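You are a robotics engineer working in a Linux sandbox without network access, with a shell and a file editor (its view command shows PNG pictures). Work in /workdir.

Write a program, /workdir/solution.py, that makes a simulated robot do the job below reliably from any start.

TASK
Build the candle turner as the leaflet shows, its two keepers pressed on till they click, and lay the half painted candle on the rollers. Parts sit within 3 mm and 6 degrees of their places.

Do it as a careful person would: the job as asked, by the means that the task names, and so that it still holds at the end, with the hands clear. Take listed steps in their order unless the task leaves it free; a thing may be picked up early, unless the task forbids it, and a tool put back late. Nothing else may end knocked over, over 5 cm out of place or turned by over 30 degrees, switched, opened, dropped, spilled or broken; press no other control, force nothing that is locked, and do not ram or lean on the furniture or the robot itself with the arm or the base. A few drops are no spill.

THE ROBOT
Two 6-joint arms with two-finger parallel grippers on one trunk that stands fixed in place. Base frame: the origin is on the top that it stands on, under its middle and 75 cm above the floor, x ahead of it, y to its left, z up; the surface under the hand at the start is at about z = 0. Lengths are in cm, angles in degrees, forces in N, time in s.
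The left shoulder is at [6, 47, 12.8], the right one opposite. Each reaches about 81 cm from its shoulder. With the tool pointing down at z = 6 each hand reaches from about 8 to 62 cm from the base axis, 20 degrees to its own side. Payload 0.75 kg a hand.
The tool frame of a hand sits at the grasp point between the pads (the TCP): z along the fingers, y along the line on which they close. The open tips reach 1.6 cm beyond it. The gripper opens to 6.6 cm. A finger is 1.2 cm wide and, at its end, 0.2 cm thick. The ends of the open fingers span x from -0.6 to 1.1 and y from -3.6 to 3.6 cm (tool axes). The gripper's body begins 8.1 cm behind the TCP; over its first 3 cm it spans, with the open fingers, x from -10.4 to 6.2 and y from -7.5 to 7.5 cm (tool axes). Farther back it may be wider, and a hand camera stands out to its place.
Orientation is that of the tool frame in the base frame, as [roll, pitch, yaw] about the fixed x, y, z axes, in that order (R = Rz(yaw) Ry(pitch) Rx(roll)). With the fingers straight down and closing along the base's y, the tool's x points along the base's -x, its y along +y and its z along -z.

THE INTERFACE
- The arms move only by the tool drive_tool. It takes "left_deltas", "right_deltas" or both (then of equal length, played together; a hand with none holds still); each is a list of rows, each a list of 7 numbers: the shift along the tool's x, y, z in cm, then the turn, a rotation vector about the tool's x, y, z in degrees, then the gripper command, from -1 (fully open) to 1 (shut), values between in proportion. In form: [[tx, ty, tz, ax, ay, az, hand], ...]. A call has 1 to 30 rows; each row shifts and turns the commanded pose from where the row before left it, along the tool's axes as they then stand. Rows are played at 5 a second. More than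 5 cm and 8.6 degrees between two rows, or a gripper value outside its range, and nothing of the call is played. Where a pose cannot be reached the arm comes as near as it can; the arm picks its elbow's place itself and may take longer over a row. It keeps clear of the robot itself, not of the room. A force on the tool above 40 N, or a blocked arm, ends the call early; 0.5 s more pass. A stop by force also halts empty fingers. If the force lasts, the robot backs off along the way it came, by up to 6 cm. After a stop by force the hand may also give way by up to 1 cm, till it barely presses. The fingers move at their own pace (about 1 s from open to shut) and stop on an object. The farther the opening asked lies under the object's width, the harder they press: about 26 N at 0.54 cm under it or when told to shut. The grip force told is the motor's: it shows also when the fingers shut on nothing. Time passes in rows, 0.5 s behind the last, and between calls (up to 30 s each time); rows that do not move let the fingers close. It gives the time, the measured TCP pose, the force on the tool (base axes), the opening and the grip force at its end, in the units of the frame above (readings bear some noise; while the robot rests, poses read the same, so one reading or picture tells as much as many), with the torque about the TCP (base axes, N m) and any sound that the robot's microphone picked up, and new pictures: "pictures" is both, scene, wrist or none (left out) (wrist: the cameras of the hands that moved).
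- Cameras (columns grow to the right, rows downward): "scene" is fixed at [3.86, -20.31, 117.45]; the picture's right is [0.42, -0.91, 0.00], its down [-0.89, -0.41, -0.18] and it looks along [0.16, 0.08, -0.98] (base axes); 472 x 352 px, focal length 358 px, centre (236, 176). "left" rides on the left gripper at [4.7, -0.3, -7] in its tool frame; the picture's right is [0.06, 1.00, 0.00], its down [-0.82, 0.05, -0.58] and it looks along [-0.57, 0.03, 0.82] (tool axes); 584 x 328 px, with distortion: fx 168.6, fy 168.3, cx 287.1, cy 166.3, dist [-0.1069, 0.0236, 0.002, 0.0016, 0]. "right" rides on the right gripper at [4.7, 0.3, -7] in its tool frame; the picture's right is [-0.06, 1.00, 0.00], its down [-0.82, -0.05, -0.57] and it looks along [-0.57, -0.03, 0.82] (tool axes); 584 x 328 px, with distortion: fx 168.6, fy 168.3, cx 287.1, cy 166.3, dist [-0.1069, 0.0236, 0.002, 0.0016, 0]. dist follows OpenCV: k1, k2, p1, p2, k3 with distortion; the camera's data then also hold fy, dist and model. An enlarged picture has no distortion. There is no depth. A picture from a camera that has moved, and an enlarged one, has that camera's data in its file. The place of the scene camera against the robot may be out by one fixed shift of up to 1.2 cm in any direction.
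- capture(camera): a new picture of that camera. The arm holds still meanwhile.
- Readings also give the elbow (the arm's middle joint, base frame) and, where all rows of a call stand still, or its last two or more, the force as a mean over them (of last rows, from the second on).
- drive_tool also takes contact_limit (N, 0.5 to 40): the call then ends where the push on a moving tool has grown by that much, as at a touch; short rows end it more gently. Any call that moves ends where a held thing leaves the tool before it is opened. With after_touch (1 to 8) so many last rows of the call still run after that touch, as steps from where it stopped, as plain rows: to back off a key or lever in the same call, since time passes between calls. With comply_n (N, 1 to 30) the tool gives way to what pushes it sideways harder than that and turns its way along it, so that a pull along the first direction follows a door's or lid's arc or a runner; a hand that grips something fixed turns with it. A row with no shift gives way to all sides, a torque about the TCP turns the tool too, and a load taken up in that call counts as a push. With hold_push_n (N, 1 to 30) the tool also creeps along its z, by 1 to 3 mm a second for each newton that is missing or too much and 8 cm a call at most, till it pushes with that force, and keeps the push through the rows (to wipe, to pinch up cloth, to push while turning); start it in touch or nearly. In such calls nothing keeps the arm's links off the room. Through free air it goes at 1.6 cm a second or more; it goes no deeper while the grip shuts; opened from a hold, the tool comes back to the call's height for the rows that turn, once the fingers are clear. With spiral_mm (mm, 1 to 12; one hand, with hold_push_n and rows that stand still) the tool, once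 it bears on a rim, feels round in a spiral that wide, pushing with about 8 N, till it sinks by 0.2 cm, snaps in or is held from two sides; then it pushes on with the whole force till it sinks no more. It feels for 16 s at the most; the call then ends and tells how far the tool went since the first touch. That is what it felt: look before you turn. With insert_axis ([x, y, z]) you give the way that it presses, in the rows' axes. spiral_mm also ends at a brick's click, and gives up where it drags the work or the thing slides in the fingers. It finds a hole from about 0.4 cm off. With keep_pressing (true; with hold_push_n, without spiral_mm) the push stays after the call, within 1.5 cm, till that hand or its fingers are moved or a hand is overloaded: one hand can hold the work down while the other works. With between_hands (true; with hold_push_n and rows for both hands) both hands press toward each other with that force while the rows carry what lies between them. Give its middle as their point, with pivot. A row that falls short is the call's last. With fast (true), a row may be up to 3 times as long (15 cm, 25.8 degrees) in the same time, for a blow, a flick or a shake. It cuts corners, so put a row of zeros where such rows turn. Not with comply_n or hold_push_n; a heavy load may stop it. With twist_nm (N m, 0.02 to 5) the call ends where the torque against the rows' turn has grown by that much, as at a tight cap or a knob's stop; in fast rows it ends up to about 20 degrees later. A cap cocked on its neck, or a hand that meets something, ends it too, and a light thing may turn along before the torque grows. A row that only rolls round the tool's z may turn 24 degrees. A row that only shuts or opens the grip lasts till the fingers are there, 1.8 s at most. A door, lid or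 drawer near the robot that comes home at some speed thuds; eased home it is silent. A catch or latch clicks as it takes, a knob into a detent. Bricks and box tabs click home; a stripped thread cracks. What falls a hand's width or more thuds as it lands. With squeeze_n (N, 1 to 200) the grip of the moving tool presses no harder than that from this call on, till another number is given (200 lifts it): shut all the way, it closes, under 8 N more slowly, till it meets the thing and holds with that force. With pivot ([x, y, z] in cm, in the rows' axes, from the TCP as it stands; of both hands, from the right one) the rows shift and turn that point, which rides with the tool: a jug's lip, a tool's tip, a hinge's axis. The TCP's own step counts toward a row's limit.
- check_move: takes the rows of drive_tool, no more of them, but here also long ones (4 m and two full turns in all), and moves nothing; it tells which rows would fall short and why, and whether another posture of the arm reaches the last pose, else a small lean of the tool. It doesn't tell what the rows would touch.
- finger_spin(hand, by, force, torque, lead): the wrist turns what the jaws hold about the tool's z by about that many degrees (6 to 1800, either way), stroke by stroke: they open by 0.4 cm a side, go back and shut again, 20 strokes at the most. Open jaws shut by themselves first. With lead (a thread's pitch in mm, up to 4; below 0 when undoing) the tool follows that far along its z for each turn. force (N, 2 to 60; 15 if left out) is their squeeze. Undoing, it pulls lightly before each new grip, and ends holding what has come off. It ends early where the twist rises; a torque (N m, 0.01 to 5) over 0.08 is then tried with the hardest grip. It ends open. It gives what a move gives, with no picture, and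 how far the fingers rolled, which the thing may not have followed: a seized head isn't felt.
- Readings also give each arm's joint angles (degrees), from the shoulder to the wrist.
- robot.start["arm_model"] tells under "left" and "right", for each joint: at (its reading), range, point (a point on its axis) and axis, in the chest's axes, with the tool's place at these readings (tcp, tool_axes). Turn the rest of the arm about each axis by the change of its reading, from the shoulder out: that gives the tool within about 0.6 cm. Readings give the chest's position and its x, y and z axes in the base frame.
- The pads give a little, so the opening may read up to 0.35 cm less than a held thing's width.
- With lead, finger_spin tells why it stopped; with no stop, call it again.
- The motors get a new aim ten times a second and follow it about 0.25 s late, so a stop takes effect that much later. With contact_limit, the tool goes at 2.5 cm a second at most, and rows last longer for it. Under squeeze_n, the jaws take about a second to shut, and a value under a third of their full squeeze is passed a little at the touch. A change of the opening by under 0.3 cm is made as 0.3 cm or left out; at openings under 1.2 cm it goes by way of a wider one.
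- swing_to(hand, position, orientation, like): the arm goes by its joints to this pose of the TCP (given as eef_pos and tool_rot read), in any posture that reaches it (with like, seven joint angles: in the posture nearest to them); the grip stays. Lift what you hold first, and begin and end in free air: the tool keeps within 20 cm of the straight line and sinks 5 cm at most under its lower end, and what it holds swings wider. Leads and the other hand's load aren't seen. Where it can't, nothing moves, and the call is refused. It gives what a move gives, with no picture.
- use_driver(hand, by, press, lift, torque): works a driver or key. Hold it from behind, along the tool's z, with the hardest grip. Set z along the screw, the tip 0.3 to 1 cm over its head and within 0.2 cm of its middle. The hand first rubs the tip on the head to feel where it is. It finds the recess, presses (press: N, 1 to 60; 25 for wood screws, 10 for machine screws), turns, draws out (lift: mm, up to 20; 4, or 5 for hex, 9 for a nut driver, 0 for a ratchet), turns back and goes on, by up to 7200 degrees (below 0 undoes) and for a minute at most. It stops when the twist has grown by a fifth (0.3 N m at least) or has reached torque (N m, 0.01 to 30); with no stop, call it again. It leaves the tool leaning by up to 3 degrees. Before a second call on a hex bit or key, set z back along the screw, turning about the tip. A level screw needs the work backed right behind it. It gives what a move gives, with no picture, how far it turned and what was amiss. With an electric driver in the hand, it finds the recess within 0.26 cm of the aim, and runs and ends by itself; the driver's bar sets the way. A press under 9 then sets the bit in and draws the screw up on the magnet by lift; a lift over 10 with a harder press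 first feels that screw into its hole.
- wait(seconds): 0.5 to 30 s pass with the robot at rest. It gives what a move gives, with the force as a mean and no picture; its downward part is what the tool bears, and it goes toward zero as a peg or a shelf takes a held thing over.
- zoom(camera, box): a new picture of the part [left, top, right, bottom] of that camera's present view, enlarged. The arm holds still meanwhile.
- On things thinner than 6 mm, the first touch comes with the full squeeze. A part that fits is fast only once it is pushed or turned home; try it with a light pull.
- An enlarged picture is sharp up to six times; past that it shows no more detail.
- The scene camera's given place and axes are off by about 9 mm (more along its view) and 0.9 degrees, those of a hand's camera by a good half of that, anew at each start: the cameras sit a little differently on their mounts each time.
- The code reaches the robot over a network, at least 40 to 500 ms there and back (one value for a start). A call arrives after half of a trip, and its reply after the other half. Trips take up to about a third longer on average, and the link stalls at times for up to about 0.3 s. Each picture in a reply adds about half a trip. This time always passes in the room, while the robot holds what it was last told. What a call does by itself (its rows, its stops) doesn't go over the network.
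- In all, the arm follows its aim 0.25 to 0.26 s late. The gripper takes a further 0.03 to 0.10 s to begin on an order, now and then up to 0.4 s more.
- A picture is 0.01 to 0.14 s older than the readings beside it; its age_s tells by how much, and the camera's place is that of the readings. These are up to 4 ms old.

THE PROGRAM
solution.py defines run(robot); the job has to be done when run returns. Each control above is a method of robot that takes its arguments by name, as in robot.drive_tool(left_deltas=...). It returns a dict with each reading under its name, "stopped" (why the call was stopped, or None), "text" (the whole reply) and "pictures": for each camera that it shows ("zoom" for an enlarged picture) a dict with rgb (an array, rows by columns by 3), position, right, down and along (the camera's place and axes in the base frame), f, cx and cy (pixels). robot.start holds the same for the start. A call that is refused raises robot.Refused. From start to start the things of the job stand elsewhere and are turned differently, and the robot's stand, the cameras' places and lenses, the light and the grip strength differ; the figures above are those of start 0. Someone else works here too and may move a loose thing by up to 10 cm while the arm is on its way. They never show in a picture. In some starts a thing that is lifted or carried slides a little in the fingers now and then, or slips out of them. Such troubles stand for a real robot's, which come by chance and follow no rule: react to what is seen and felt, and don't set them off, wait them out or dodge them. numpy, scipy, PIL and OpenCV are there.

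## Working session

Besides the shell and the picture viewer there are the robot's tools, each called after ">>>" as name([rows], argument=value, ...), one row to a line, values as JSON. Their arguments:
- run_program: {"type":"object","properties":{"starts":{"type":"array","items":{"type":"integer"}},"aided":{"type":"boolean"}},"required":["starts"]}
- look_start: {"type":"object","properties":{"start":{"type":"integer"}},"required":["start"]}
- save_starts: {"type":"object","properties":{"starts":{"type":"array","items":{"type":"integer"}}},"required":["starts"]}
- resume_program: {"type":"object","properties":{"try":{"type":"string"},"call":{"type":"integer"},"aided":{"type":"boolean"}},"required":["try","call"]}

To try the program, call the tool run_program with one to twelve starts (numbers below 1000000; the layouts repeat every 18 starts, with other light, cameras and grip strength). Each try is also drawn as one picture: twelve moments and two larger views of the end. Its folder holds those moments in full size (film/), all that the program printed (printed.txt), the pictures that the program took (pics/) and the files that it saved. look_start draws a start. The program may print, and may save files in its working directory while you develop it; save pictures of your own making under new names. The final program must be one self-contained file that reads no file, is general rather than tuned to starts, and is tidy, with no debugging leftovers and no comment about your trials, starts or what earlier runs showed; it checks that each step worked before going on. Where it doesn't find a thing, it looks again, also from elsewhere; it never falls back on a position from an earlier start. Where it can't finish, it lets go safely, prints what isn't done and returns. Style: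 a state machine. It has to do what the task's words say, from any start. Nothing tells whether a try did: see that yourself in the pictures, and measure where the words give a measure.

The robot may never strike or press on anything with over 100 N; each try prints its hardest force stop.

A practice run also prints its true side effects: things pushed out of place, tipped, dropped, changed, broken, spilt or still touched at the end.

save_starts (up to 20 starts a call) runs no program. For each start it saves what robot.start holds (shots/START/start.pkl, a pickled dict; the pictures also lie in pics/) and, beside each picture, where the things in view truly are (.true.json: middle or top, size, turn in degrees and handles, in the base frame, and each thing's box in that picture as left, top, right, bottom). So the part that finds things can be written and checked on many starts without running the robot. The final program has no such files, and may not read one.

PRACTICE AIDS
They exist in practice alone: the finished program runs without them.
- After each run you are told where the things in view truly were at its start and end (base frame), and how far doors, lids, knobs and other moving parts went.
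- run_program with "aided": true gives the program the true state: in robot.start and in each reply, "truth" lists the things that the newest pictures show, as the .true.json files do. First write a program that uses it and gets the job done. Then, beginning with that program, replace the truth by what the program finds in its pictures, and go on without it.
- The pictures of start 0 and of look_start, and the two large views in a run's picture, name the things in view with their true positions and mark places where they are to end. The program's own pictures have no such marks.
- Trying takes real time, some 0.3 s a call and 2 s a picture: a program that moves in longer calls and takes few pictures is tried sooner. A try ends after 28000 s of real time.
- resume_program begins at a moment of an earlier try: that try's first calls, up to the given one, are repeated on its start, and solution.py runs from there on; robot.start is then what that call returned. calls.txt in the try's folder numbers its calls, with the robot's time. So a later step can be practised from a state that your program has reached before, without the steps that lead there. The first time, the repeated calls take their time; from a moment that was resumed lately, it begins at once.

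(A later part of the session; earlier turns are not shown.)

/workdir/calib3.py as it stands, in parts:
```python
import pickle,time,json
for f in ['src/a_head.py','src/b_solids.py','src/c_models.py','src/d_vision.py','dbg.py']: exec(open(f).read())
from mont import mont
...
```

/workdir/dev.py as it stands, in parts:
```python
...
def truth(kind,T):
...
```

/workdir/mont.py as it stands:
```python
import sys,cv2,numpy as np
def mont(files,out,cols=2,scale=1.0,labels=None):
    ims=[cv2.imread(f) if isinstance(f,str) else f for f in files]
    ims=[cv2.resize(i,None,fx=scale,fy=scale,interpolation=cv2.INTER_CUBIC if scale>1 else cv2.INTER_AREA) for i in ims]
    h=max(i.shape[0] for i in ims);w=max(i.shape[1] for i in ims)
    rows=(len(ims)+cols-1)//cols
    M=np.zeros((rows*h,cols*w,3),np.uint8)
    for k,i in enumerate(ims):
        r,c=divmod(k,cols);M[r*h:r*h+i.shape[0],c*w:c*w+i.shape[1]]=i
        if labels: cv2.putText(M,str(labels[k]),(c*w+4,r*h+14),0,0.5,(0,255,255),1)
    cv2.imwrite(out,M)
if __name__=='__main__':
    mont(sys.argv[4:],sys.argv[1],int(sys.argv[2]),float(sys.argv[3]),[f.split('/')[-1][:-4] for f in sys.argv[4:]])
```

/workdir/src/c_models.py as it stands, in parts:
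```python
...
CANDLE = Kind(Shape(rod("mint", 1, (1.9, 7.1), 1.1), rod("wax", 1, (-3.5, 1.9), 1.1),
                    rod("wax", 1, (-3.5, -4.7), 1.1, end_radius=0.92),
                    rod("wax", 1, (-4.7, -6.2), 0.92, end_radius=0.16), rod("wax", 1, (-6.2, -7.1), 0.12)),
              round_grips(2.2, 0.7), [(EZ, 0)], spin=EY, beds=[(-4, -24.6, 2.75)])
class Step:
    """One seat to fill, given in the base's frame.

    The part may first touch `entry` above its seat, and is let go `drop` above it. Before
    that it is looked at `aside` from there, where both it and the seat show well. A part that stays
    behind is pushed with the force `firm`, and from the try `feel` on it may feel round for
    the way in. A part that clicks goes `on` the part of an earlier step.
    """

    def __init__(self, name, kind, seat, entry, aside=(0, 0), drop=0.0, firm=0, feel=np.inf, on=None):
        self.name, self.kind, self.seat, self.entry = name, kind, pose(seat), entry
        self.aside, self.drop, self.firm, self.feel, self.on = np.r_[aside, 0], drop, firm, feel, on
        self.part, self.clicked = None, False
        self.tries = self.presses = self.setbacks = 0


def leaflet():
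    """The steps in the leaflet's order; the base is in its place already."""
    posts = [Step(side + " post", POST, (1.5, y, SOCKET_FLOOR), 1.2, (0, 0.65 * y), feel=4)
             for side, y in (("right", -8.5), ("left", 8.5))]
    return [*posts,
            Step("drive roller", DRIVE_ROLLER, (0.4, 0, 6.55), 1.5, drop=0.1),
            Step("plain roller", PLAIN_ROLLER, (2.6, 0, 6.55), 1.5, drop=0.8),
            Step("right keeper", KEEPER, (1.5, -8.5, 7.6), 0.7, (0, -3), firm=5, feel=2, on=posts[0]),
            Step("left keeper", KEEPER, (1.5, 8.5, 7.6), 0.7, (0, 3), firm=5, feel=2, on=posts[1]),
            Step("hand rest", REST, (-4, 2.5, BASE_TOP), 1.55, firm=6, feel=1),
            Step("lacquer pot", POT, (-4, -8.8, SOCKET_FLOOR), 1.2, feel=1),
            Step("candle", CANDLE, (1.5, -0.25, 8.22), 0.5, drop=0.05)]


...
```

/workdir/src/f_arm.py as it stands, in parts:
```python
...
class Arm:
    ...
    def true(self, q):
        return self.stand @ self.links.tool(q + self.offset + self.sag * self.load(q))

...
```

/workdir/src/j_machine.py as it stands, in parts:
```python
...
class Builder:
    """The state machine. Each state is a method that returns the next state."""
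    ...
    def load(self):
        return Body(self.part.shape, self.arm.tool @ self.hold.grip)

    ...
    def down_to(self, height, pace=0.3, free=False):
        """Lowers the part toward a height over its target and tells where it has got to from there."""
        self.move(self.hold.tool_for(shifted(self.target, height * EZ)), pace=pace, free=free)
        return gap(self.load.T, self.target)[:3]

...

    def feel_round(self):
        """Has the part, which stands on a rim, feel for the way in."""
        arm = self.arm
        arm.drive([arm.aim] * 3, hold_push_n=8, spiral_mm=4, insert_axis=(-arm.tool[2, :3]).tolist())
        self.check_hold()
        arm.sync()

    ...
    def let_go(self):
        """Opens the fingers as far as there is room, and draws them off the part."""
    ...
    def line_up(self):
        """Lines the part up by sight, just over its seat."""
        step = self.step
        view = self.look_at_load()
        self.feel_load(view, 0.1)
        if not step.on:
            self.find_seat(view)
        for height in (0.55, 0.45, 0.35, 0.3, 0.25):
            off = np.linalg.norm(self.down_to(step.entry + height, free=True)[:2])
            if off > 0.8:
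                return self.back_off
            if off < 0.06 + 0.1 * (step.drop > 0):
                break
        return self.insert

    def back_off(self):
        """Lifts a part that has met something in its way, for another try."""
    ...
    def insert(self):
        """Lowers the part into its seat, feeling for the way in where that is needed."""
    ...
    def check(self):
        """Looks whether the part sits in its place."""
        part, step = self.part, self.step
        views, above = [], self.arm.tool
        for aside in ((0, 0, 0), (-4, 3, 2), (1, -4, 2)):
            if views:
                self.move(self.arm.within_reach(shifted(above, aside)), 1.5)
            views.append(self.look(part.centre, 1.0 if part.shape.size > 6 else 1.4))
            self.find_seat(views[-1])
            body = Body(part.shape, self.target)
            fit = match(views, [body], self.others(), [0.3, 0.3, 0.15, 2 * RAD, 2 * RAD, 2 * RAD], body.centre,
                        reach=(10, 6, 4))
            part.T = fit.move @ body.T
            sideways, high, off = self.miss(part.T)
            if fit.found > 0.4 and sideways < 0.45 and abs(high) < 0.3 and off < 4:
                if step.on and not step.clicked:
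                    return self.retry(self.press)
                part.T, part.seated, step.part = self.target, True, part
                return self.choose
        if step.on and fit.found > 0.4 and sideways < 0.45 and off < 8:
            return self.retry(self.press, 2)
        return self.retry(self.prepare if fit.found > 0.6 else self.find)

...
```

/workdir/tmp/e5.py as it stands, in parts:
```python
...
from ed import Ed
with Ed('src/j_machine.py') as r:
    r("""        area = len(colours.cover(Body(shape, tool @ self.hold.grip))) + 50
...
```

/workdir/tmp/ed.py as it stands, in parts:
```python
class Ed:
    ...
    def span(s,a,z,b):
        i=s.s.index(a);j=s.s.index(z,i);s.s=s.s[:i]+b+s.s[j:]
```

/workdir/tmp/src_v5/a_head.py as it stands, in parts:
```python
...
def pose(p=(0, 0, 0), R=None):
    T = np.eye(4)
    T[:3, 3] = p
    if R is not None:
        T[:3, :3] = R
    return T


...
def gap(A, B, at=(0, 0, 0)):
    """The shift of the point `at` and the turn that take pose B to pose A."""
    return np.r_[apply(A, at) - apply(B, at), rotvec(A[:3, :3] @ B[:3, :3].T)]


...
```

>>> run_program(starts=[150,151,152,153,154,155,156,157,158,159,160,161], aided=true)

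```text
start 150: the program ran to its end; ended at 533 s after 317 calls; force stops 0; side effects: none; picture: runs/033_start150/film.png
truly, at the start (base frame, cm): end post middle [38.0, 1.0, 4.4], turned -90.0 degrees; end post middle [38.0, -34.0, 4.4], turned -90.0 degrees; plain roller middle [29.1, 7.5, 3.0], turned 180.0 degrees; drive roller middle [22.9, 7.1, 3.0], turned 0.0 degrees; hand rest middle [11.4, -12.8, 2.0], turned -137.0 degrees; half painted candle middle [28.9, -41.1, 2.8], turned 0.0 degrees; lacquer pot middle [12.9, -34.7, 1.5], turned 104.0 degrees; axle keeper middle [32.7, 14.1, 1.7], turned -178.0 degrees; axle keeper middle [40.2, -44.1, 1.7], turned 125.0 degrees; tea towel middle [37.2, 45.0, 0.3], its own corners [[48.6, 61.7, 0.1], [48.1, 61.5, 0.3], [48.2, 60.8, 0.4], [48.2, 60.4, 0.6]], 26% lying open; turner base middle [33.0, -16.5, 2.6], turned -90.0 degrees; turner kit board middle [33.5, -16.5, 1.5], turned -90.0 degrees; turner leaflet middle [62.0, -16.5, 13.3], turned -90.0 degrees
truly, at the end (base frame, cm): end post middle [34.5, -8.0, 5.0], turned -90.0 degrees; end post middle [34.5, -25.0, 5.0], turned -90.0 degrees; plain roller middle [35.6, -16.5, 6.6], turned -180.0 degrees; drive roller middle [33.4, -17.3, 6.6], turned 0.0 degrees; hand rest middle [29.0, -14.0, 4.2], turned -90.0 degrees; half painted candle middle [34.5, -16.8, 8.2], turned 0.0 degrees; lacquer pot middle [29.0, -25.3, 3.3], turned -7.0 degrees; axle keeper middle [34.5, -8.0, 8.5], turned -90.0 degrees; axle keeper middle [34.5, -25.0, 8.5], turned 90.0 degrees; tea towel middle [37.2, 45.0, 0.3], its own corners [[48.6, 61.7, 0.1], [48.1, 61.5, 0.3], [48.2, 60.8, 0.4], [48.2, 60.4, 0.6]], 26% lying open; turner base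 middle [33.0, -16.5, 2.6], turned -90.0 degrees; turner kit board middle [33.5, -16.5, 1.5], turned -90.0 degrees
retries ['left post:bring', 'left post:bring', 'left post:bring']

start 151: the program ran to its end; ended at 462 s after 286 calls; force stops 0; side effects: none; picture: runs/033_start151/film.png
truly, at the start (base frame, cm): end post middle [43.0, 6.0, 4.4], turned -90.0 degrees; end post middle [43.0, -29.0, 4.4], turned -90.0 degrees; plain roller middle [34.0, 12.5, 3.0], turned -180.0 degrees; drive roller middle [28.0, 12.1, 3.0], turned 2.0 degrees; hand rest middle [13.9, -12.9, 1.5], turned 107.0 degrees; half painted candle middle [34.0, -36.1, 2.8], turned 0.0 degrees; lacquer pot middle [22.4, -31.1, 2.7], turned -66.0 degrees; axle keeper middle [49.3, 20.3, 1.7], turned -123.0 degrees; axle keeper middle [51.2, -34.8, 1.7], turned -63.0 degrees; turner base middle [38.0, -11.5, 2.6], turned -90.0 degrees; turner kit board middle [38.5, -11.5, 1.5], turned -90.0 degrees; turner leaflet middle [67.0, -11.5, 13.3], turned -90.0 degrees
truly, at the end (base frame, cm): end post middle [39.4, -3.0, 5.0], turned 90.0 degrees; end post middle [39.5, -20.0, 5.0], turned -90.0 degrees; plain roller middle [40.6, -11.6, 6.6], turned -180.0 degrees; drive roller middle [38.4, -12.4, 6.6], turned 0.0 degrees; hand rest middle [33.9, -9.0, 4.2], turned 90.0 degrees; half painted candle middle [39.5, -11.9, 8.2], turned 0.0 degrees; lacquer pot middle [33.9, -20.2, 3.3], turned -98.0 degrees; axle keeper middle [39.4, -3.0, 8.5], turned -90.0 degrees; axle keeper middle [39.5, -20.0, 8.5], turned -90.0 degrees; tea towel middle [42.1, 50.0, 0.3], its own corners [[53.6, 66.7, 0.1], [53.1, 66.5, 0.3], [53.2, 65.9, 0.4], [53.2, 65.4, 0.6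]], 26% lying open
retries ['plain roller:bring', 'hand rest:bring']

start 152: the program ran to its end; ended at 507 s after 276 calls; force stops 0; side effects: none; picture: runs/033_start152/film.png
truly, at the start (base frame, cm): end post middle [43.0, 6.0, 4.4], turned -90.0 degrees; end post middle [43.0, -29.0, 4.4], turned -90.0 degrees; plain roller middle [34.1, 12.5, 3.0], turned 180.0 degrees; drive roller middle [28.0, 12.1, 3.0], turned 2.0 degrees; hand rest middle [17.1, 0.0, 2.0], turned -147.0 degrees; half painted candle middle [33.9, -36.1, 2.8], turned 0.0 degrees; lacquer pot middle [17.1, -22.8, 1.8], turned 11.0 degrees; axle keeper middle [52.3, 11.2, 1.7], turned 90.0 degrees; axle keeper middle [42.5, -39.2, 1.7], turned 14.0 degrees; turner base middle [38.0, -11.5, 2.6], turned -90.0 degrees; turner kit board middle [38.5, -11.5, 1.5], turned -90.0 degrees; turner leaflet middle [67.0, -11.0, 13.3], turned -90.0 degrees
truly, at the end (base frame, cm): end post middle [39.5, -3.0, 5.0], turned 90.0 degrees; end post middle [39.5, -20.0, 5.0], turned -90.0 degrees; plain roller middle [40.6, -11.6, 6.6], turned -180.0 degrees; drive roller middle [38.4, -12.3, 6.6], turned 0.0 degrees; hand rest middle [34.0, -8.9, 4.2], turned -90.0 degrees; half painted candle middle [39.5, -12.0, 8.2], turned 0.0 degrees; lacquer pot middle [33.9, -20.3, 3.3], turned -38.0 degrees; axle keeper middle [39.5, -3.0, 8.5], turned -90.0 degrees; axle keeper middle [39.5, -20.0, 8.5], turned 90.0 degrees; tea towel middle [42.2, 50.0, 0.3], its own corners [[53.6, 66.7, 0.1], [53.1, 66.5, 0.3], [53.2, 65.8, 0.4], [53.2, 65.4, 0.6]], 26% lying open
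retries ['left keeper:bring']

start 153: the program ran to its end; ended at 459 s after 281 calls; force stops 0; side effects: none; picture: runs/033_start153/film.png
truly, at the start (base frame, cm): end post middle [43.0, 6.0, 4.4], turned -90.0 degrees; end post middle [43.0, -29.0, 4.4], turned -90.0 degrees; plain roller middle [34.0, 12.5, 3.0], turned -180.0 degrees; drive roller middle [28.0, 12.1, 3.0], turned 2.0 degrees; hand rest middle [15.0, -14.3, 1.5], turned -106.0 degrees; half painted candle middle [34.0, -36.1, 2.8], turned 0.0 degrees; lacquer pot middle [22.1, -26.9, 2.7], turned 142.0 degrees; axle keeper middle [40.0, 15.8, 1.7], turned 50.0 degrees; axle keeper middle [41.8, -34.2, 1.7], turned 47.0 degrees; turner base middle [38.0, -11.5, 2.6], turned -90.0 degrees; turner kit board middle [38.5, -11.5, 1.5], turned -90.0 degrees; turner leaflet middle [67.0, -11.5, 13.3], turned -90.0 degrees
truly, at the end (base frame, cm): end post middle [39.5, -3.0, 5.0], turned 90.0 degrees; end post middle [39.5, -20.0, 5.0], turned -90.0 degrees; plain roller middle [40.6, -11.7, 6.6], turned -180.0 degrees; drive roller middle [38.4, -12.4, 6.6], turned 0.0 degrees; hand rest middle [34.1, -9.0, 4.2], turned -90.0 degrees; half painted candle middle [39.5, -11.8, 8.2], turned 0.0 degrees; lacquer pot middle [34.1, -20.4, 3.3], turned 111.0 degrees; axle keeper middle [39.5, -3.0, 8.5], turned -90.0 degrees; axle keeper middle [39.5, -20.0, 8.5], turned 90.0 degrees; tea towel middle [42.1, 50.0, 0.3], its own corners [[53.6, 66.7, 0.1], [53.1, 66.5, 0.3], [53.2, 65.9, 0.4], [53.2, 65.4, 0.6]], 26% lying open
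retries ['left keeper:find', 'hand rest:bring']

start 154: the program ran to its end; ended at 512 s after 286 calls; force stops 0; side effects: none; picture: runs/033_start154/film.png
truly, at the start (base frame, cm): end post middle [43.0, 6.0, 4.4], turned -90.0 degrees; end post middle [43.0, -29.0, 4.4], turned -90.0 degrees; plain roller middle [34.0, 12.5, 3.0], turned -180.0 degrees; drive roller middle [28.0, 12.1, 3.0], turned 2.0 degrees; hand rest middle [17.5, 4.2, 2.1], turned -20.0 degrees; half painted candle middle [34.0, -36.1, 2.8], turned 0.0 degrees; lacquer pot middle [23.9, -19.7, 2.7], turned -84.0 degrees; axle keeper middle [40.5, 22.7, 1.7], turned -95.0 degrees; axle keeper middle [40.7, -40.8, 1.7], turned -17.0 degrees; turner base middle [38.0, -11.5, 2.6], turned -90.0 degrees; turner kit board middle [38.5, -11.5, 1.5], turned -90.0 degrees; turner leaflet middle [67.0, -11.5, 13.3], turned -90.0 degrees
truly, at the end (base frame, cm): end post middle [39.5, -2.9, 5.0], turned 90.0 degrees; end post middle [39.5, -19.9, 5.0], turned -90.0 degrees; plain roller middle [40.6, -11.5, 6.6], turned 180.0 degrees; drive roller middle [38.4, -12.4, 6.6], turned 0.0 degrees; hand rest middle [34.0, -8.9, 4.2], turned -90.0 degrees; half painted candle middle [39.5, -11.8, 8.2], turned 0.0 degrees; lacquer pot middle [34.0, -20.2, 3.3], turned -128.0 degrees; axle keeper middle [39.5, -2.9, 8.5], turned -90.0 degrees; axle keeper middle [39.5, -19.9, 8.5], turned -90.0 degrees; tea towel middle [42.1, 50.0, 0.3], its own corners [[53.6, 66.7, 0.1], [53.1, 66.5, 0.3], [53.2, 65.9, 0.4], [53.2, 65.4, 0.6]], 26% lying open
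retries ['right post:bring', 'hand rest:bring']

start 155: the program ran to its end; ended at 385 s after 260 calls; force stops 0; side effects: none; picture: runs/033_start155/film.png
truly, at the start (base frame, cm): end post middle [43.0, 6.0, 4.4], turned -90.0 degrees; end post middle [43.0, -29.0, 4.4], turned -90.0 degrees; plain roller middle [34.1, 12.5, 3.0], turned 180.0 degrees; drive roller middle [28.0, 12.1, 3.0], turned 2.0 degrees; hand rest middle [21.7, -8.9, 2.4], turned -100.0 degrees; half painted candle middle [33.9, -36.1, 2.8], turned 0.0 degrees; lacquer pot middle [33.5, -26.2, 2.7], turned 90.0 degrees; axle keeper middle [39.3, 13.0, 1.7], turned 18.0 degrees; axle keeper middle [48.8, -40.2, 1.7], turned 28.0 degrees; turner base middle [38.0, -11.5, 2.6], turned -90.0 degrees; turner kit board middle [38.5, -11.5, 1.5], turned -90.0 degrees; turner leaflet middle [67.0, -11.5, 13.3], turned -90.0 degrees
truly, at the end (base frame, cm): end post middle [39.5, -3.0, 5.0], turned 90.0 degrees; end post middle [39.5, -20.0, 5.0], turned -90.0 degrees; plain roller middle [40.6, -11.6, 6.6], turned -180.0 degrees; drive roller middle [38.4, -12.4, 6.6], turned 0.0 degrees; hand rest middle [34.1, -8.9, 4.2], turned -90.0 degrees; half painted candle middle [39.5, -11.9, 8.2], turned 0.0 degrees; lacquer pot middle [34.0, -20.3, 3.3], turned 60.0 degrees; axle keeper middle [39.5, -3.0, 8.5], turned -90.0 degrees; axle keeper middle [39.5, -20.0, 8.5], turned 90.0 degrees; tea towel middle [42.2, 50.0, 0.3], its own corners [[53.6, 66.7, 0.1], [53.1, 66.5, 0.3], [53.2, 65.8, 0.4], [53.2, 65.4, 0.6]], 26% lying open
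retries []

start 156: the program ran to its end; ended at 589 s after 355 calls; force stops 0; side effects: none; picture: runs/033_start156/film.png
truly, at the start (base frame, cm): end post middle [43.0, 6.0, 4.4], turned -90.0 degrees; end post middle [43.0, -29.0, 4.4], turned -90.0 degrees; plain roller middle [34.1, 12.5, 3.0], turned 180.0 degrees; drive roller middle [28.0, 12.1, 3.0], turned 2.0 degrees; hand rest middle [17.2, -10.6, 1.5], turned -84.0 degrees; half painted candle middle [33.9, -36.1, 2.8], turned 0.0 degrees; lacquer pot middle [17.5, -36.7, 1.5], turned -95.0 degrees; axle keeper middle [49.4, 16.2, 1.7], turned -136.0 degrees; axle keeper middle [50.3, -39.9, 1.7], turned 159.0 degrees; tea towel middle [42.2, 50.0, 0.3], its own corners [[53.6, 66.7, 0.1], [53.1, 66.5, 0.3], [53.2, 65.8, 0.4], [53.2, 65.4, 0.6]], 26% lying open; turner base middle [38.0, -11.5, 2.6], turned -90.0 degrees; turner kit board middle [38.5, -11.5, 1.5], turned -90.0 degrees
truly, at the end (base frame, cm): end post middle [39.6, -2.9, 5.0], turned 90.0 degrees; end post middle [39.6, -19.9, 5.0], turned -90.0 degrees; plain roller middle [40.7, -11.3, 6.6], turned 180.0 degrees; drive roller middle [38.5, -12.4, 6.6], turned 0.0 degrees; hand rest middle [34.0, -8.9, 4.2], turned -90.0 degrees; half painted candle middle [39.6, -11.8, 8.2], turned 1.0 degrees; lacquer pot middle [34.1, -20.2, 3.3], turned -114.0 degrees; axle keeper middle [39.6, -2.9, 8.5], turned -90.0 degrees; axle keeper middle [39.6, -19.9, 8.5], turned 89.0 degrees; tea towel middle [42.2, 50.0, 0.3], its own corners [[53.6, 66.7, 0.1], [53.1, 66.5, 0.3], [53.2, 65.8, 0.4], [53.2, 65.4, 0.6]], 26% lying open
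retries ['left post:bring', 'right keeper:bring', 'right keeper:press', 'left keeper:find']

start 157: the program ran to its end; ended at 350 s after 242 calls; force stops 0; side effects: none; picture: runs/033_start157/film.png
truly, at the start (base frame, cm): end post middle [43.0, 1.0, 4.4], turned -90.0 degrees; end post middle [43.0, -34.0, 4.4], turned -90.0 degrees; plain roller middle [34.1, 7.5, 3.0], turned 180.0 degrees; drive roller middle [28.0, 7.1, 3.0], turned 2.0 degrees; hand rest middle [15.7, -0.6, 1.5], turned 50.0 degrees; half painted candle middle [33.9, -41.1, 2.8], turned 0.0 degrees; lacquer pot middle [30.0, -40.6, 2.7], turned 178.0 degrees; axle keeper middle [44.1, 18.0, 1.7], turned -176.0 degrees; axle keeper middle [47.5, -42.7, 1.7], turned -103.0 degrees; tea towel middle [42.2, 45.0, 0.3], its own corners [[53.6, 61.7, 0.1], [53.1, 61.5, 0.3], [53.2, 60.8, 0.4], [53.2, 60.4, 0.6]], 26% lying open; turner base middle [38.0, -16.5, 2.6], turned -90.0 degrees; turner kit board middle [38.5, -16.5, 1.5], turned -90.0 degrees; lantern kit board middle [57.5, -16.5, 66.2], turned -90.0 degrees
truly, at the end (base frame, cm): end post middle [39.5, -8.0, 5.0], turned -90.0 degrees; end post middle [39.5, -25.0, 5.0], turned -90.0 degrees; plain roller middle [40.6, -16.5, 6.6], turned -180.0 degrees; drive roller middle [38.4, -17.4, 6.6], turned 0.0 degrees; hand rest middle [34.0, -13.9, 4.2], turned 90.0 degrees; half painted candle middle [39.5, -16.9, 8.2], turned 0.0 degrees; lacquer pot middle [34.1, -25.2, 3.3], turned 178.0 degrees; axle keeper middle [39.5, -8.0, 8.5], turned 90.0 degrees; axle keeper middle [39.5, -25.0, 8.5], turned -90.0 degrees; tea towel middle [42.2, 45.0, 0.3], its own corners [[53.6, 61.7, 0.1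], [53.1, 61.5, 0.3], [53.2, 60.8, 0.4], [53.2, 60.4, 0.6]], 26% lying open; turner base middle [38.0, -16.5, 2.6], turned -90.0 degrees
retries []

start 158: the program ran to its end; ended at 360 s after 256 calls; force stops 0; side effects: none; picture: runs/033_start158/film.png
truly, at the start (base frame, cm): end post middle [38.0, 6.0, 4.4], turned -90.0 degrees; end post middle [38.0, -29.0, 4.4], turned -90.0 degrees; plain roller middle [29.0, 12.5, 3.0], turned -180.0 degrees; drive roller middle [23.0, 12.1, 3.0], turned 2.0 degrees; hand rest middle [18.3, -17.2, 2.4], turned -8.0 degrees; half painted candle middle [29.0, -36.1, 2.8], turned 0.0 degrees; lacquer pot middle [19.4, -28.2, 2.7], turned -72.0 degrees; axle keeper middle [40.3, 17.2, 1.7], turned -26.0 degrees; axle keeper middle [34.0, -44.6, 1.7], turned 177.0 degrees; tea towel middle [37.1, 50.0, 0.3], its own corners [[48.6, 66.7, 0.1], [48.1, 66.5, 0.3], [48.2, 65.9, 0.4], [48.2, 65.4, 0.6]], 26% lying open; turner base middle [33.0, -11.5, 2.6], turned -90.0 degrees; turner kit board middle [33.5, -11.5, 1.5], turned -90.0 degrees; turner leaflet middle [62.0, -11.5, 13.3], turned -90.0 degrees
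truly, at the end (base frame, cm): end post middle [34.5, -3.0, 5.0], turned -90.0 degrees; end post middle [34.5, -20.0, 5.0], turned -90.0 degrees; plain roller middle [35.6, -11.4, 6.6], turned 180.0 degrees; drive roller middle [33.4, -12.5, 6.6], turned 0.0 degrees; hand rest middle [28.9, -9.0, 4.2], turned 90.0 degrees; half painted candle middle [34.5, -11.8, 8.2], turned 0.0 degrees; lacquer pot middle [28.9, -20.3, 3.3], turned -118.0 degrees; axle keeper middle [34.5, -3.0, 8.5], turned -90.0 degrees; axle keeper middle [34.5, -20.0, 8.5], turned 90.0 degrees; tea towel middle [37.1, 50.0, 0.3], its own corners [[48.6, 66.7, 0.1], [48.1, 66.5, 0.3], [48.2, 65.9, 0.4], [48.2, 65.4, 0.6]], 26% lying open
retries ['left post:bring']

start 159: the program ran to its end; ended at 491 s after 296 calls; force stops 0; side effects: none; picture: runs/033_start159/film.png
truly, at the start (base frame, cm): end post middle [43.0, 6.0, 4.4], turned -90.0 degrees; end post middle [43.0, -29.0, 4.4], turned -90.0 degrees; plain roller middle [34.0, 12.5, 3.0], turned -180.0 degrees; drive roller middle [28.0, 12.1, 3.0], turned 180.0 degrees; hand rest middle [19.9, -11.9, 2.2], turned -132.0 degrees; half painted candle middle [34.0, -36.1, 2.8], turned 0.0 degrees; lacquer pot middle [10.7, -19.5, 1.8], turned 88.0 degrees; axle keeper middle [42.4, 18.4, 1.7], turned 41.0 degrees; axle keeper middle [51.0, -35.0, 1.7], turned 130.0 degrees; turner base middle [38.0, -11.5, 2.6], turned -90.0 degrees; turner kit board middle [38.5, -11.5, 1.5], turned -90.0 degrees; turner leaflet middle [67.0, -11.5, 13.3], turned -90.0 degrees
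truly, at the end (base frame, cm): end post middle [39.5, -3.0, 5.0], turned 90.0 degrees; end post middle [39.5, -20.0, 5.0], turned -90.0 degrees; plain roller middle [40.6, -11.5, 6.6], turned 0.0 degrees; drive roller middle [38.4, -12.4, 6.6], turned 0.0 degrees; hand rest middle [34.1, -8.9, 4.2], turned -90.0 degrees; half painted candle middle [39.5, -11.8, 8.2], turned 0.0 degrees; lacquer pot middle [34.1, -20.3, 3.3], turned 28.0 degrees; axle keeper middle [39.5, -3.0, 8.5], turned -90.0 degrees; axle keeper middle [39.5, -20.0, 8.5], turned 90.0 degrees; tea towel middle [42.1, 50.0, 0.3], its own corners [[53.6, 66.7, 0.1], [53.1, 66.5, 0.3], [53.2, 65.9, 0.4], [53.2, 65.4, 0.6]], 26% lying open
retries ['left post:bring', 'right keeper:bring', 'left keeper:bring']

start 160: the program ran to its end; ended at 429 s after 281 calls; force stops 0; side effects: none; picture: runs/033_start160/film.png
truly, at the start (base frame, cm): end post middle [43.0, 6.0, 4.4], turned -90.0 degrees; end post middle [43.0, -29.0, 4.4], turned -90.0 degrees; plain roller middle [34.1, 12.5, 3.0], turned 180.0 degrees; drive roller middle [28.0, 12.1, 3.0], turned 2.0 degrees; hand rest middle [21.8, -10.1, 2.4], turned 177.0 degrees; half painted candle middle [33.9, -36.1, 2.8], turned 0.0 degrees; lacquer pot middle [24.1, -41.2, 2.7], turned 141.0 degrees; axle keeper middle [40.2, 17.8, 1.7], turned 150.0 degrees; axle keeper middle [41.6, -45.5, 1.7], turned 1.0 degrees; turner base middle [38.0, -11.5, 2.6], turned -90.0 degrees; turner kit board middle [38.5, -11.5, 1.5], turned -90.0 degrees; turner leaflet middle [67.0, -11.5, 13.3], turned -90.0 degrees
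truly, at the end (base frame, cm): end post middle [39.5, -3.0, 5.0], turned 90.0 degrees; end post middle [39.5, -20.0, 5.0], turned -90.0 degrees; plain roller middle [40.6, -11.4, 6.6], turned 180.0 degrees; drive roller middle [38.4, -12.3, 6.6], turned 0.0 degrees; hand rest middle [34.1, -8.9, 4.2], turned -90.0 degrees; half painted candle middle [39.5, -11.8, 8.2], turned 0.0 degrees; lacquer pot middle [34.1, -20.2, 3.3], turned 141.0 degrees; axle keeper middle [39.5, -3.0, 8.5], turned 90.0 degrees; axle keeper middle [39.5, -20.0, 8.5], turned -90.0 degrees; tea towel middle [42.2, 50.0, 0.3], its own corners [[53.6, 66.7, 0.1], [53.1, 66.5, 0.3], [53.2, 65.8, 0.4], [53.2, 65.4, 0.6]], 26% lying open
retries ['left keeper:bring', 'hand rest:bring']

start 161: the program ran to its end; ended at 464 s after 271 calls; force stops 0; side effects: none; picture: runs/033_start161/film.png
truly, at the start (base frame, cm): end post middle [38.0, 1.0, 4.4], turned -90.0 degrees; end post middle [38.0, -34.0, 4.4], turned -90.0 degrees; plain roller middle [29.0, 7.5, 3.0], turned -180.0 degrees; drive roller middle [23.0, 7.1, 3.0], turned 2.0 degrees; hand rest middle [13.2, -9.5, 2.0], turned -59.0 degrees; half painted candle middle [29.0, -41.1, 2.8], turned 0.0 degrees; lacquer pot middle [17.6, -32.1, 2.7], turned 88.0 degrees; axle keeper middle [36.4, 15.2, 1.7], turned 169.0 degrees; axle keeper middle [47.4, -42.6, 1.7], turned 135.0 degrees; turner base middle [33.0, -16.5, 2.6], turned -90.0 degrees; turner kit board middle [33.5, -16.5, 1.5], turned -90.0 degrees; turner leaflet middle [62.0, -16.5, 13.3], turned -90.0 degrees; lantern kit board middle [52.5, -16.5, 66.2], turned -90.0 degrees
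truly, at the end (base frame, cm): end post middle [34.5, -8.0, 5.0], turned 90.0 degrees; end post middle [34.5, -25.0, 5.0], turned -90.0 degrees; plain roller middle [35.6, -16.4, 6.6], turned 180.0 degrees; drive roller middle [33.4, -17.4, 6.6], turned 0.0 degrees; hand rest middle [29.1, -13.9, 4.2], turned 90.0 degrees; half painted candle middle [34.5, -16.7, 8.2], turned 0.0 degrees; lacquer pot middle [29.0, -25.3, 3.3], turned 49.0 degrees; axle keeper middle [34.5, -8.0, 8.5], turned -90.0 degrees; axle keeper middle [34.5, -25.0, 8.5], turned 90.0 degrees; tea towel middle [37.2, 45.0, 0.3], its own corners [[48.6, 61.7, 0.1], [48.1, 61.5, 0.3], [48.2, 60.9, 0.4], [48.2, 60.4, 0.6]], 26% lying open; turner base middle [33.0, -16.5, 2.6], turned -90.0 degrees; turner kit board middle [33.5, -16.5, 1.5], turned -90.0 degrees
retries ['drive roller:bring', 'drive roller:bring']
```

```bash
cd /workdir && ls start0 start0/pics pics | head -40; python3 - <<'EOF'
import json,glob
for f in glob.glob('/workdir/shots/0/pics/*true.json')[:1]:
    d=json.load(open(f));d=d if isinstance(d,list) else d
    print(json.dumps(d)[:2500])
EOF
cat tmp/leaf.py | head -40
```

```text
pics:

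start0:
pics

start0/pics:
000_left.json
000_left.png
000_right.json
000_right.png
000_scene.json
000_scene.png
{"time_s": 0.0, "things": [{"name": "end post", "centre": [38.0, 1.0, 4.4], "size": [1.4, 5.6, 6.9], "yaw": -90.0, "tilt": 0, "foot_top_z": [0.9, 7.8], "box": [215, 109, 227, 131]}, {"name": "end post", "centre": [38.0, -34.0, 4.4], "size": [1.4, 5.6, 6.9], "yaw": -90.0, "tilt": 0, "foot_top_z": [0.9, 7.8], "box": [313, 153, 328, 174]}, {"name": "plain roller", "centre": [29.0, 7.5, 3.0], "size": [1.8, 1.8, 18.8], "yaw": -180.0, "tilt": 90, "foot_top_z": [2.1, 4.0], "box": [166, 125, 218, 149]}, {"name": "drive roller", "centre": [23.0, 7.1, 3.0], "size": [2.8, 2.8, 20.6], "yaw": 2.0, "tilt": 90, "foot_top_z": [1.6, 4.4], "box": [157, 140, 215, 170]}, {"name": "hand rest", "centre": [12.1, -28.9, 1.5], "size": [14.0, 2.2, 3.0], "yaw": -79.0, "tilt": 0, "foot_top_z": [0.0, 3.0], "box": [250, 223, 295, 240]}, {"name": "half painted candle", "centre": [29.0, -41.1, 2.8], "size": [2.2, 2.2, 14.2], "yaw": 0.0, "tilt": 90, "foot_top_z": [1.6, 4.0], "box": [307, 186, 350, 208]}, {"name": "lacquer pot", "centre": [11.4, -6.9, 1.8], "size": [3.2, 3.2, 3.6], "yaw": -60.0, "tilt": 0, "foot_top_z": [0.0, 3.6], "box": [203, 198, 214, 209]}, {"name": "axle keeper", "centre": [32.5, 8.0, 1.7], "size": [1.6, 5.8, 1.6], "yaw": -8.0, "tilt": 0, "foot_top_z": [0.9, 2.5], "box": [187, 121, 204, 135]}, {"name": "axle keeper", "centre": [46.0, -47.0, 1.7], "size": [1.6, 5.8, 1.6], "yaw": -15.0, "tilt": 0, "foot_top_z": [0.9, 2.5], "box": [355, 152, 373, 167]}, {"name": "tea towel", "centre": [37.2, 45.0, 0.3], "corners": [[25.4, 61.2, 0.1], [25.4, 28.5, 0.1], [48.2, 28.6, 0.2], [48.6, 61.7, 0.1]], "top_z": 1.6, "own_corners": [[48.6, 61.7, 0.1], [48.1, 61.5, 0.3], [48.2, 60.9, 0.4],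 [48.2, 60.4, 0.6]], "lies_open": 0.26, "box": [49, 32, 163, 123]}, {"name": "turner base", "centre": [33.0, -16.5, 2.6], "size": [22.4, 12.0, 3.4], "yaw": -90.0, "tilt": 0, "foot_top_z": [0.9, 4.3], "box": [225, 126, 302, 187]}]}
import cv2,numpy as np
im=cv2.imread('runs/003_start15/pics/012_zoom.png');print(im.shape)
big=cv2.resize(im,None,fx=3,fy=3,interpolation=cv2.INTER_CUBIC);cv2.imwrite('tmp/big.png',big)
# rest corners & base corners
src=np.float32([[(672-614)/1.3,105/1.3],[(951-614)/1.3,302/1.3],[(1054-614)/1.3,164/1.3],[(755-614)/1.3,-40/1.3]])
im1=cv2.imread('runs/003_start15/pics/011_zoom.png')
# use 011 to find top-left corner, offset between both pictures by template matching
r=cv2.matchTemplate(im,im1[150:300,250:440],cv2.TM_CCOEFF_NORMED);_,m,_,loc=cv2.minMaxLoc(r);off=np.array(loc)-[250,150];print(m,off)
src[3]=np.array([363,119])/1.3+off;src[0]=np.array([276,262])/1.3+off
S=50
dst=np.float32([[-11.2,6],[11.2,6],[11.2,-6],[-11.2,-6]])*S+[13*S,7*S]
H=cv2.getPerspectiveTransform(src,dst.astype(np.float32))
o=cv2.warpPerspective(im,H,(26*S,14*S),flags=cv2.INTER_CUBIC)
for y in(-8.5,-7.2,0,7.2,8.5): cv2.line(o,(int((13+y)*S),0),(int((13+y)*S),14*S),(0,255,255),1)
cv2.imwrite('tmp/m.png',o)
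```

```bash
cd /workdir && python3 tmp/leaf.py; python3 mont.py tmp/v.png 2 1.3 runs/003_start15/pics/011_zoom.png runs/003_start15/pics/012_zoom.png; python3 -c "
import cv2,numpy as np
a=cv2.imread('tmp/m.png');b=cv2.imread('tmp/v.png');w=max(a.shape[1],b.shape[1])
p=lambda i:np.pad(i,((0,0),(0,w-i.shape[1]),(0,0)))
cv2.imwrite('tmp/v.png',np.vstack([p(a),p(b)]))"
```

```text
(352, 472, 3)
0.9924513697624207 [-169 -121]
```

View /workdir/tmp/v.png

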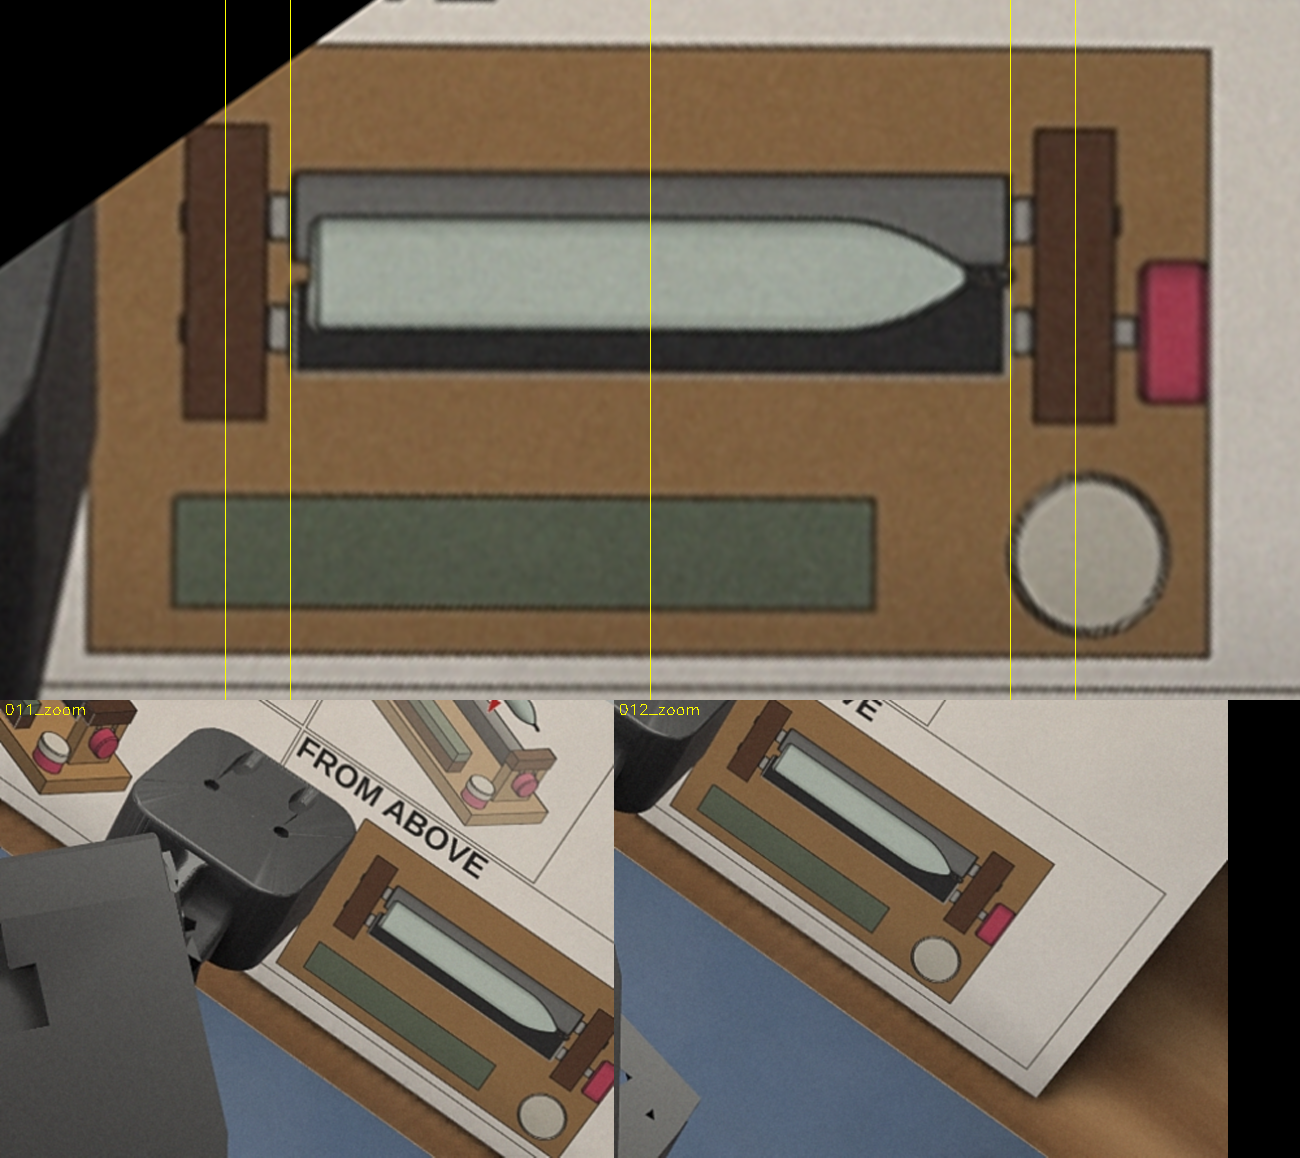

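```bash
cd /workdir && for d in runs/033_start15[1257] ; do echo $d; sed -n '/== bring candle/,$p' $d/trace.txt | grep -v " cal " | cut -c1-200 | sed 's/  */ /g; s/\[ /[/g; s/ \]/]/g' | grep -v "grip\|finish\|choose" | head -19; done
```

```text
runs/033_start151
273 439 == bring candle 
274 443 move r [1.3 0.8 13.5] [-0.18 0.12 -0.28] [-0.6 0.3 -0.2] w2.04 [-9. -10. -4.]
275 444 move r [1.5 0.7 11.8] [-0.03 -0.05 -0.01] [-0.3 -0. -0.3] w2.04 [2. 2. 3.]
276 444 load 0.83 [0.07 0. -0.08] [0. 0.2 -0.1] vs target [-0.09 -0.09 2.54] [-0.5 -0.2 -0.2] ERR [-0. 0.05 -0.03] z[0.1 -0.2] tilt 90
276 444 base 0.94 [-0.02 0.02 -0.] [-0. -0. -0.]
277 447 move r [1.5 0.8 10.8] [0.02 0.06 0.03] [0.2 -0. 0.4] w2.04 [1. 2. 4.]
277 447 == line_up candle 
278 447 load 0.82 [0. 0. -0.] [-0. -0. -0.] vs target [0.01 0.07 1.5] [0.1 -0.1 0.3] ERR [-0.01 0.04 0.02] z[0.2 -0.3] tilt 91
278 447 base 1.00 [-0.02 0. 0.] [-0. 0. -0.]
279 449 move r [1.5 0.9 10.3] [0.04 0.09 0.] [0.2 -0. 0.1] w2.04 [1. 2. 4.]
279 449 == insert candle 
280 451 move r [1.5 0.7 9.3] [0.04 -0.08 0.01] [-0.2 -0.1 -0.4] w2.04 [2. 2. 5.]
281 451 load 0.89 [0. -0. -0.] [-0. -0. -0.] vs target [0.03 -0.1 0.02] [-0.3 -0.3 -0.4] ERR [0.02 0.05 -0.06] z[0.2 -0.2] tilt 91
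281 451 miss 0.11 0.02 0.5 fit 0.88 ERR [0.02 0.05 -0.06] z[0.2 -0.2] tilt 91
283 455 move r [1.6 0.6 11.9] [0.08 -0.09 0.08] [-0.2 -0.2 -0.1] w3.84 [-0. -0. -6.]
284 457 move r [1.7 0.6 14.3] [0.03 0.01 -0.11] [-0.2 0.1 0.1] w6.61 [1. 1. -5.]
284 457 == check candle 
285 457 base 0.87 [-0.01 0.01 -0.] [-0. -0. -0.1]
285 457 miss 0.10 -0.02 1.2 fit 0.95 ERR [-0.03 0.06 0.] z[-0.1 -0.1] tilt 90
runs/033_start152
263 482 == bring candle 
264 487 move r [1.6 0.8 13.8] [0.06 -0.02 -0.04] [-0.3 0.1 0.3] w2.04 [-10. -10. -5.]
265 488 move r [1.5 0.9 11.9] [-0.01 0.02 0.11] [-0.2 -0.1 -0.2] w2.04 [3. 1. 4.]
266 488 load 0.87 [-0.05 -0.01 -0.03] [-0. 0.4 -0.] vs target [0.01 0.02 2.65] [-0.5 -0.1 -0.2] ERR [0.01 0.07 -0.03] z[0.1 -0.1] tilt 91
266 488 base 1.00 [-0.02 0. -0.] [0. -0. -0.]
267 490 move r [1.5 0.8 10.8] [0.05 0.04 -0.02] [-0.2 -0.2 -0.2] w2.04 [2. 3. 5.]
267 490 == line_up candle 
268 490 load 0.86 [-0. 0. 0.] [-0. 0. -0.] vs target [0.02 -0.02 1.49] [-0.1 -0.2 -0.2] ERR [0. 0.13 0.01] z[0.2 -0.2] tilt 91
268 490 base 1.00 [-0.02 0. -0.] [0. -0. -0.]
269 493 move r [1.5 0.8 10.4] [0.03 0.03 0.06] [0.2 0.2 -0.2] w2.04 [2. 3. 4.]
269 493 == insert candle 
270 495 move r [1.6 0.6 9.4] [0.14 -0.19 0.11] [-0.2 -0.3 0.1] w2.04 [1. 1. 4.]
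271 495 load 0.87 [-0. 0. -0.] [-0. 0. -0.] vs target [0.12 -0.24 0.16] [-0.1 -0.4 0.1] ERR [-0. 0.12 -0.02] z[0.2 -0.2] tilt 91
271 495 miss 0.26 0.16 0.2 fit 0.86 ERR [-0. 0.11 -0.02] z[0.2 -0.2] tilt 91
273 500 move r [1.7 0.6 11.7] [0.15 0.01 -0.15] [-0.3 -0.1 0.4] w3.84 [1. -0. -6.]
274 502 move r [1.7 0.5 14.3] [0.03 -0.1 0.1] [-0.1 -0.3 0.3] w6.60 [-1. 0. -7.]
274 502 == check candle 
275 502 base 0.95 [-0.02 0.01 -0.] [-0. -0. -0.]
275 502 miss 0.20 -0.02 1.8 fit 0.93 ERR [0. 0.06 -0.] z[-0.1 -0.1] tilt 90
runs/033_start155
247 365 == bring candle 
248 369 move r [1.5 1. 13.4] [0.02 0.15 -0.03] [0.2 -0.3 0.] w2.04 [-9. -9. -3.]
249 370 move r [1.5 0.8 11.5] [-0.02 -0.01 -0.16] [0.1 0.3 -0.2] w2.04 [-1. -0. 3.]
250 370 load 0.77 [0. 0. -0.1] [0. 0.3 0.] vs target [-0.09 -0.04 2.42] [-0.2 0.3 -0.3] ERR [-0. 0.01 0.04] z[0.2 -0.] tilt 91
250 370 base 1.00 [-0.01 0. 0.] [-0. 0. -0.]
251 372 move r [1.5 0.9 10.6] [0.03 0.05 0.08] [-0.1 0.3 -0.] w2.04 [0. 1. 3.]
251 372 == line_up candle 
252 372 load 0.80 [0. 0. 0.] [0. 0. -0.] vs target [0.01 0. 1.54] [-0.2 0.3 -0.] ERR [-0. 0.05 0.06] z[0.2 -0.1] tilt 91
252 372 base 1.00 [0. -0. 0.] [-0. 0. -0.]
253 374 move r [1.6 0.8 9.9] [0.06 -0.06 -0.2] [-0.3 -0.1 0.1] w2.04 [8. 10. 0.]
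253 374 == insert candle 
254 375 move r [1.5 0.8 9.2] [0. -0.04 0.07] [0.1 -0.3 0.1] w2.04 [-2. -1. 4.]
255 375 load 0.80 [0. -0. -0.] [-0. 0. -0.] vs target [-0.03 -0.08 0.11] [0. -0.2 0.] ERR [-0.03 0.07 0.02] z[0.2 -0.1] tilt 91
255 375 miss 0.09 0.11 0.0 fit 0.80 ERR [-0.03 0.07 0.03] z[0.2 -0.1] tilt 91
257 379 move r [1.5 0.8 11.9] [-0.03 0. -0.15] [0.1 -0.1 -0.1] w3.84 [1. 1. -6.]
258 380 move r [1.5 0.8 14.4] [0.02 0.02 0.08] [-0.2 0.2 0.1] w6.60 [2. 1. -4.]
258 380 == check candle 
259 380 base 1.00 [0. 0.01 0.] [0. 0. -0.]
259 380 miss 0.10 -0.01 1.1 fit 0.95 ERR [-0.02 0.07 0.01] z[-0. -0.] tilt 90
runs/033_start157
229 331 == bring candle 
230 334 move r [1.5 0.7 13.9] [-0.01 -0.13 0.11] [-0.1 -0.4 0.1] w2.04 [-8. -7. -3.]
231 336 move r [1.6 0.8 11.6] [0.06 0. -0.1] [0.1 0. -0.1] w2.04 [1. 1. 3.]
232 336 load 0.83 [-0. 0.01 -0.] [0. -0. -0.] vs target [0.09 -0.03 2.41] [0.2 0. -0.1] ERR [-0.01 0.01 0.03] z[0.1 -0.1] tilt 91
232 336 base 0.97 [-0. 0.01 -0.] [-0. -0. 0.]
233 338 move r [1.6 0.7 10.6] [0.09 -0.11 -0.15] [-0.1 0. -0.] w2.04 [-2. -1. 2.]
233 338 == line_up candle 
234 338 load 0.90 [-0. 0. -0.] [0. 0. -0.] vs target [0.11 -0.14 1.35] [-0.2 0. -0.1] ERR [0. 0.03 -0.04] z[0. -0.1] tilt 90
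234 338 base 1.00 [0. -0. -0.] [0. -0. -0.]
235 339 move r [1.5 0.8 10.3] [-0.01 0.01 -0.] [-0.3 -0.1 0.] w2.04 [0. 0. 3.]
235 339 == insert candle 
236 341 move r [1.5 0.8 9.3] [0.02 -0.04 -0.01] [0.2 0.2 0.1] w2.04 [2. 1. 4.]
237 341 load 0.88 [-0. -0. -0.] [0. -0. -0.] vs target [0.05 -0.09 0.06] [0.3 0.2 0.1] ERR [-0.04 0.05 -0.03] z[0.1 -0.1] tilt 91
237 341 miss 0.11 0.06 0.3 fit 0.88 ERR [-0.05 0.06 -0.02] z[0.1 -0.1] tilt 91
239 344 move r [1.7 0.7 11.8] [0.16 -0.01 0.08] [0.1 0.3 -0.1] w3.84 [1. 1. -5.]
240 346 move r [1.7 0.8 14.3] [0.05 0.08 0.02] [-0. -0. 0.] w6.60 [1. 1. -6.]
240 346 == check candle 
241 346 base 0.82 [0. 0.01 -0.] [-0. 0. -0.]
241 346 miss 0.04 -0.12 0.9 fit 0.94 ERR [0.01 0.12 -0.1] z[-0.2 -0.1] tilt 90
```

```bash
cd /workdir && cat > tmp/e1.py <<'EOF'
import sys; sys.path.insert(0,'tmp')
from ed import Ed
with Ed('src/c_models.py') as r:
    r.span('''    The part may first touch `entry`''','''        self.part, self.clicked''','''    The part may first touch `entry` above its seat, and is let go `drop` above it. Before that
    it is looked at `aside` from there, where both it and the seat show well. A part that stays
    behind is pushed with the force `firm`, and from the try `feel` on it may feel round for
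    the way in. A part that clicks goes `on` the part of an earlier step. One that is not
    `guided` by its seat stays wherever it is laid along its length.
    """

    def __init__(self, name, kind, seat, entry, aside=(0, 0), drop=0.0, firm=0, feel=np.inf, on=None, guided=True):
        self.name, self.kind, self.seat, self.entry = name, kind, pose(seat), entry
        self.aside, self.drop, self.firm, self.feel = np.r_[aside, 0], drop, firm, feel
        self.on, self.guided = on, guided
''')
    r('''Step("candle", CANDLE, (1.5, -0.25, 8.22), 0.5, drop=0.05)]''','''Step("candle", CANDLE, (1.5, -0.2, 8.22), 0.2, drop=0.1, guided=False)]''')
with Ed('src/j_machine.py') as r:
    r('''                return self.back_off
        self.let_go()
        return self.check
''','''                return self.back_off
        if not step.guided:
            self.trim()
        self.let_go()
        return self.check
''')
    r('''    def feel_round(self):''','''    def trim(self):
        """Corrects the part's place along its length, holding it just clear of its seat."""
        for _ in range(5):
            if abs(gap(self.load.T, self.target)[1]) > 0.06:
                self.down_to(0.15, free=True)

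    def feel_round(self):''')
    r('''            if fit.found > 0.4 and sideways < 0.45 and abs(high) < 0.3 and off < 4:''','''            if fit.found > 0.4 and sideways < (0.45 if step.guided else 0.2) and abs(high) < 0.3 and off < 4:''')
EOF
python3 tmp/e1.py; cat > tmp/tail_candle.py <<'EOF'


_ck=Builder.check;_n=[0];_res=[]
def _c(s):
    r=_ck(s)
    if s.step.name=='candle':
        t=truth(CANDLE,s.target);_res.append('%s %.2f'%(r.__name__,t['centre'][1]-s.base.T[1,3]));_n[0]+=1
        if r.__name__=='choose' and _n[0]<7:
            s.part.seated=False;s.step.part=None;s.step.setbacks=0;return s.prepare
        if r.__name__=='choose': print(_res)
    return r
_c.__name__='check';Builder.check=_c
EOF
./build.sh dev tmp/tail_candle.py
```

```text
(no output)
```

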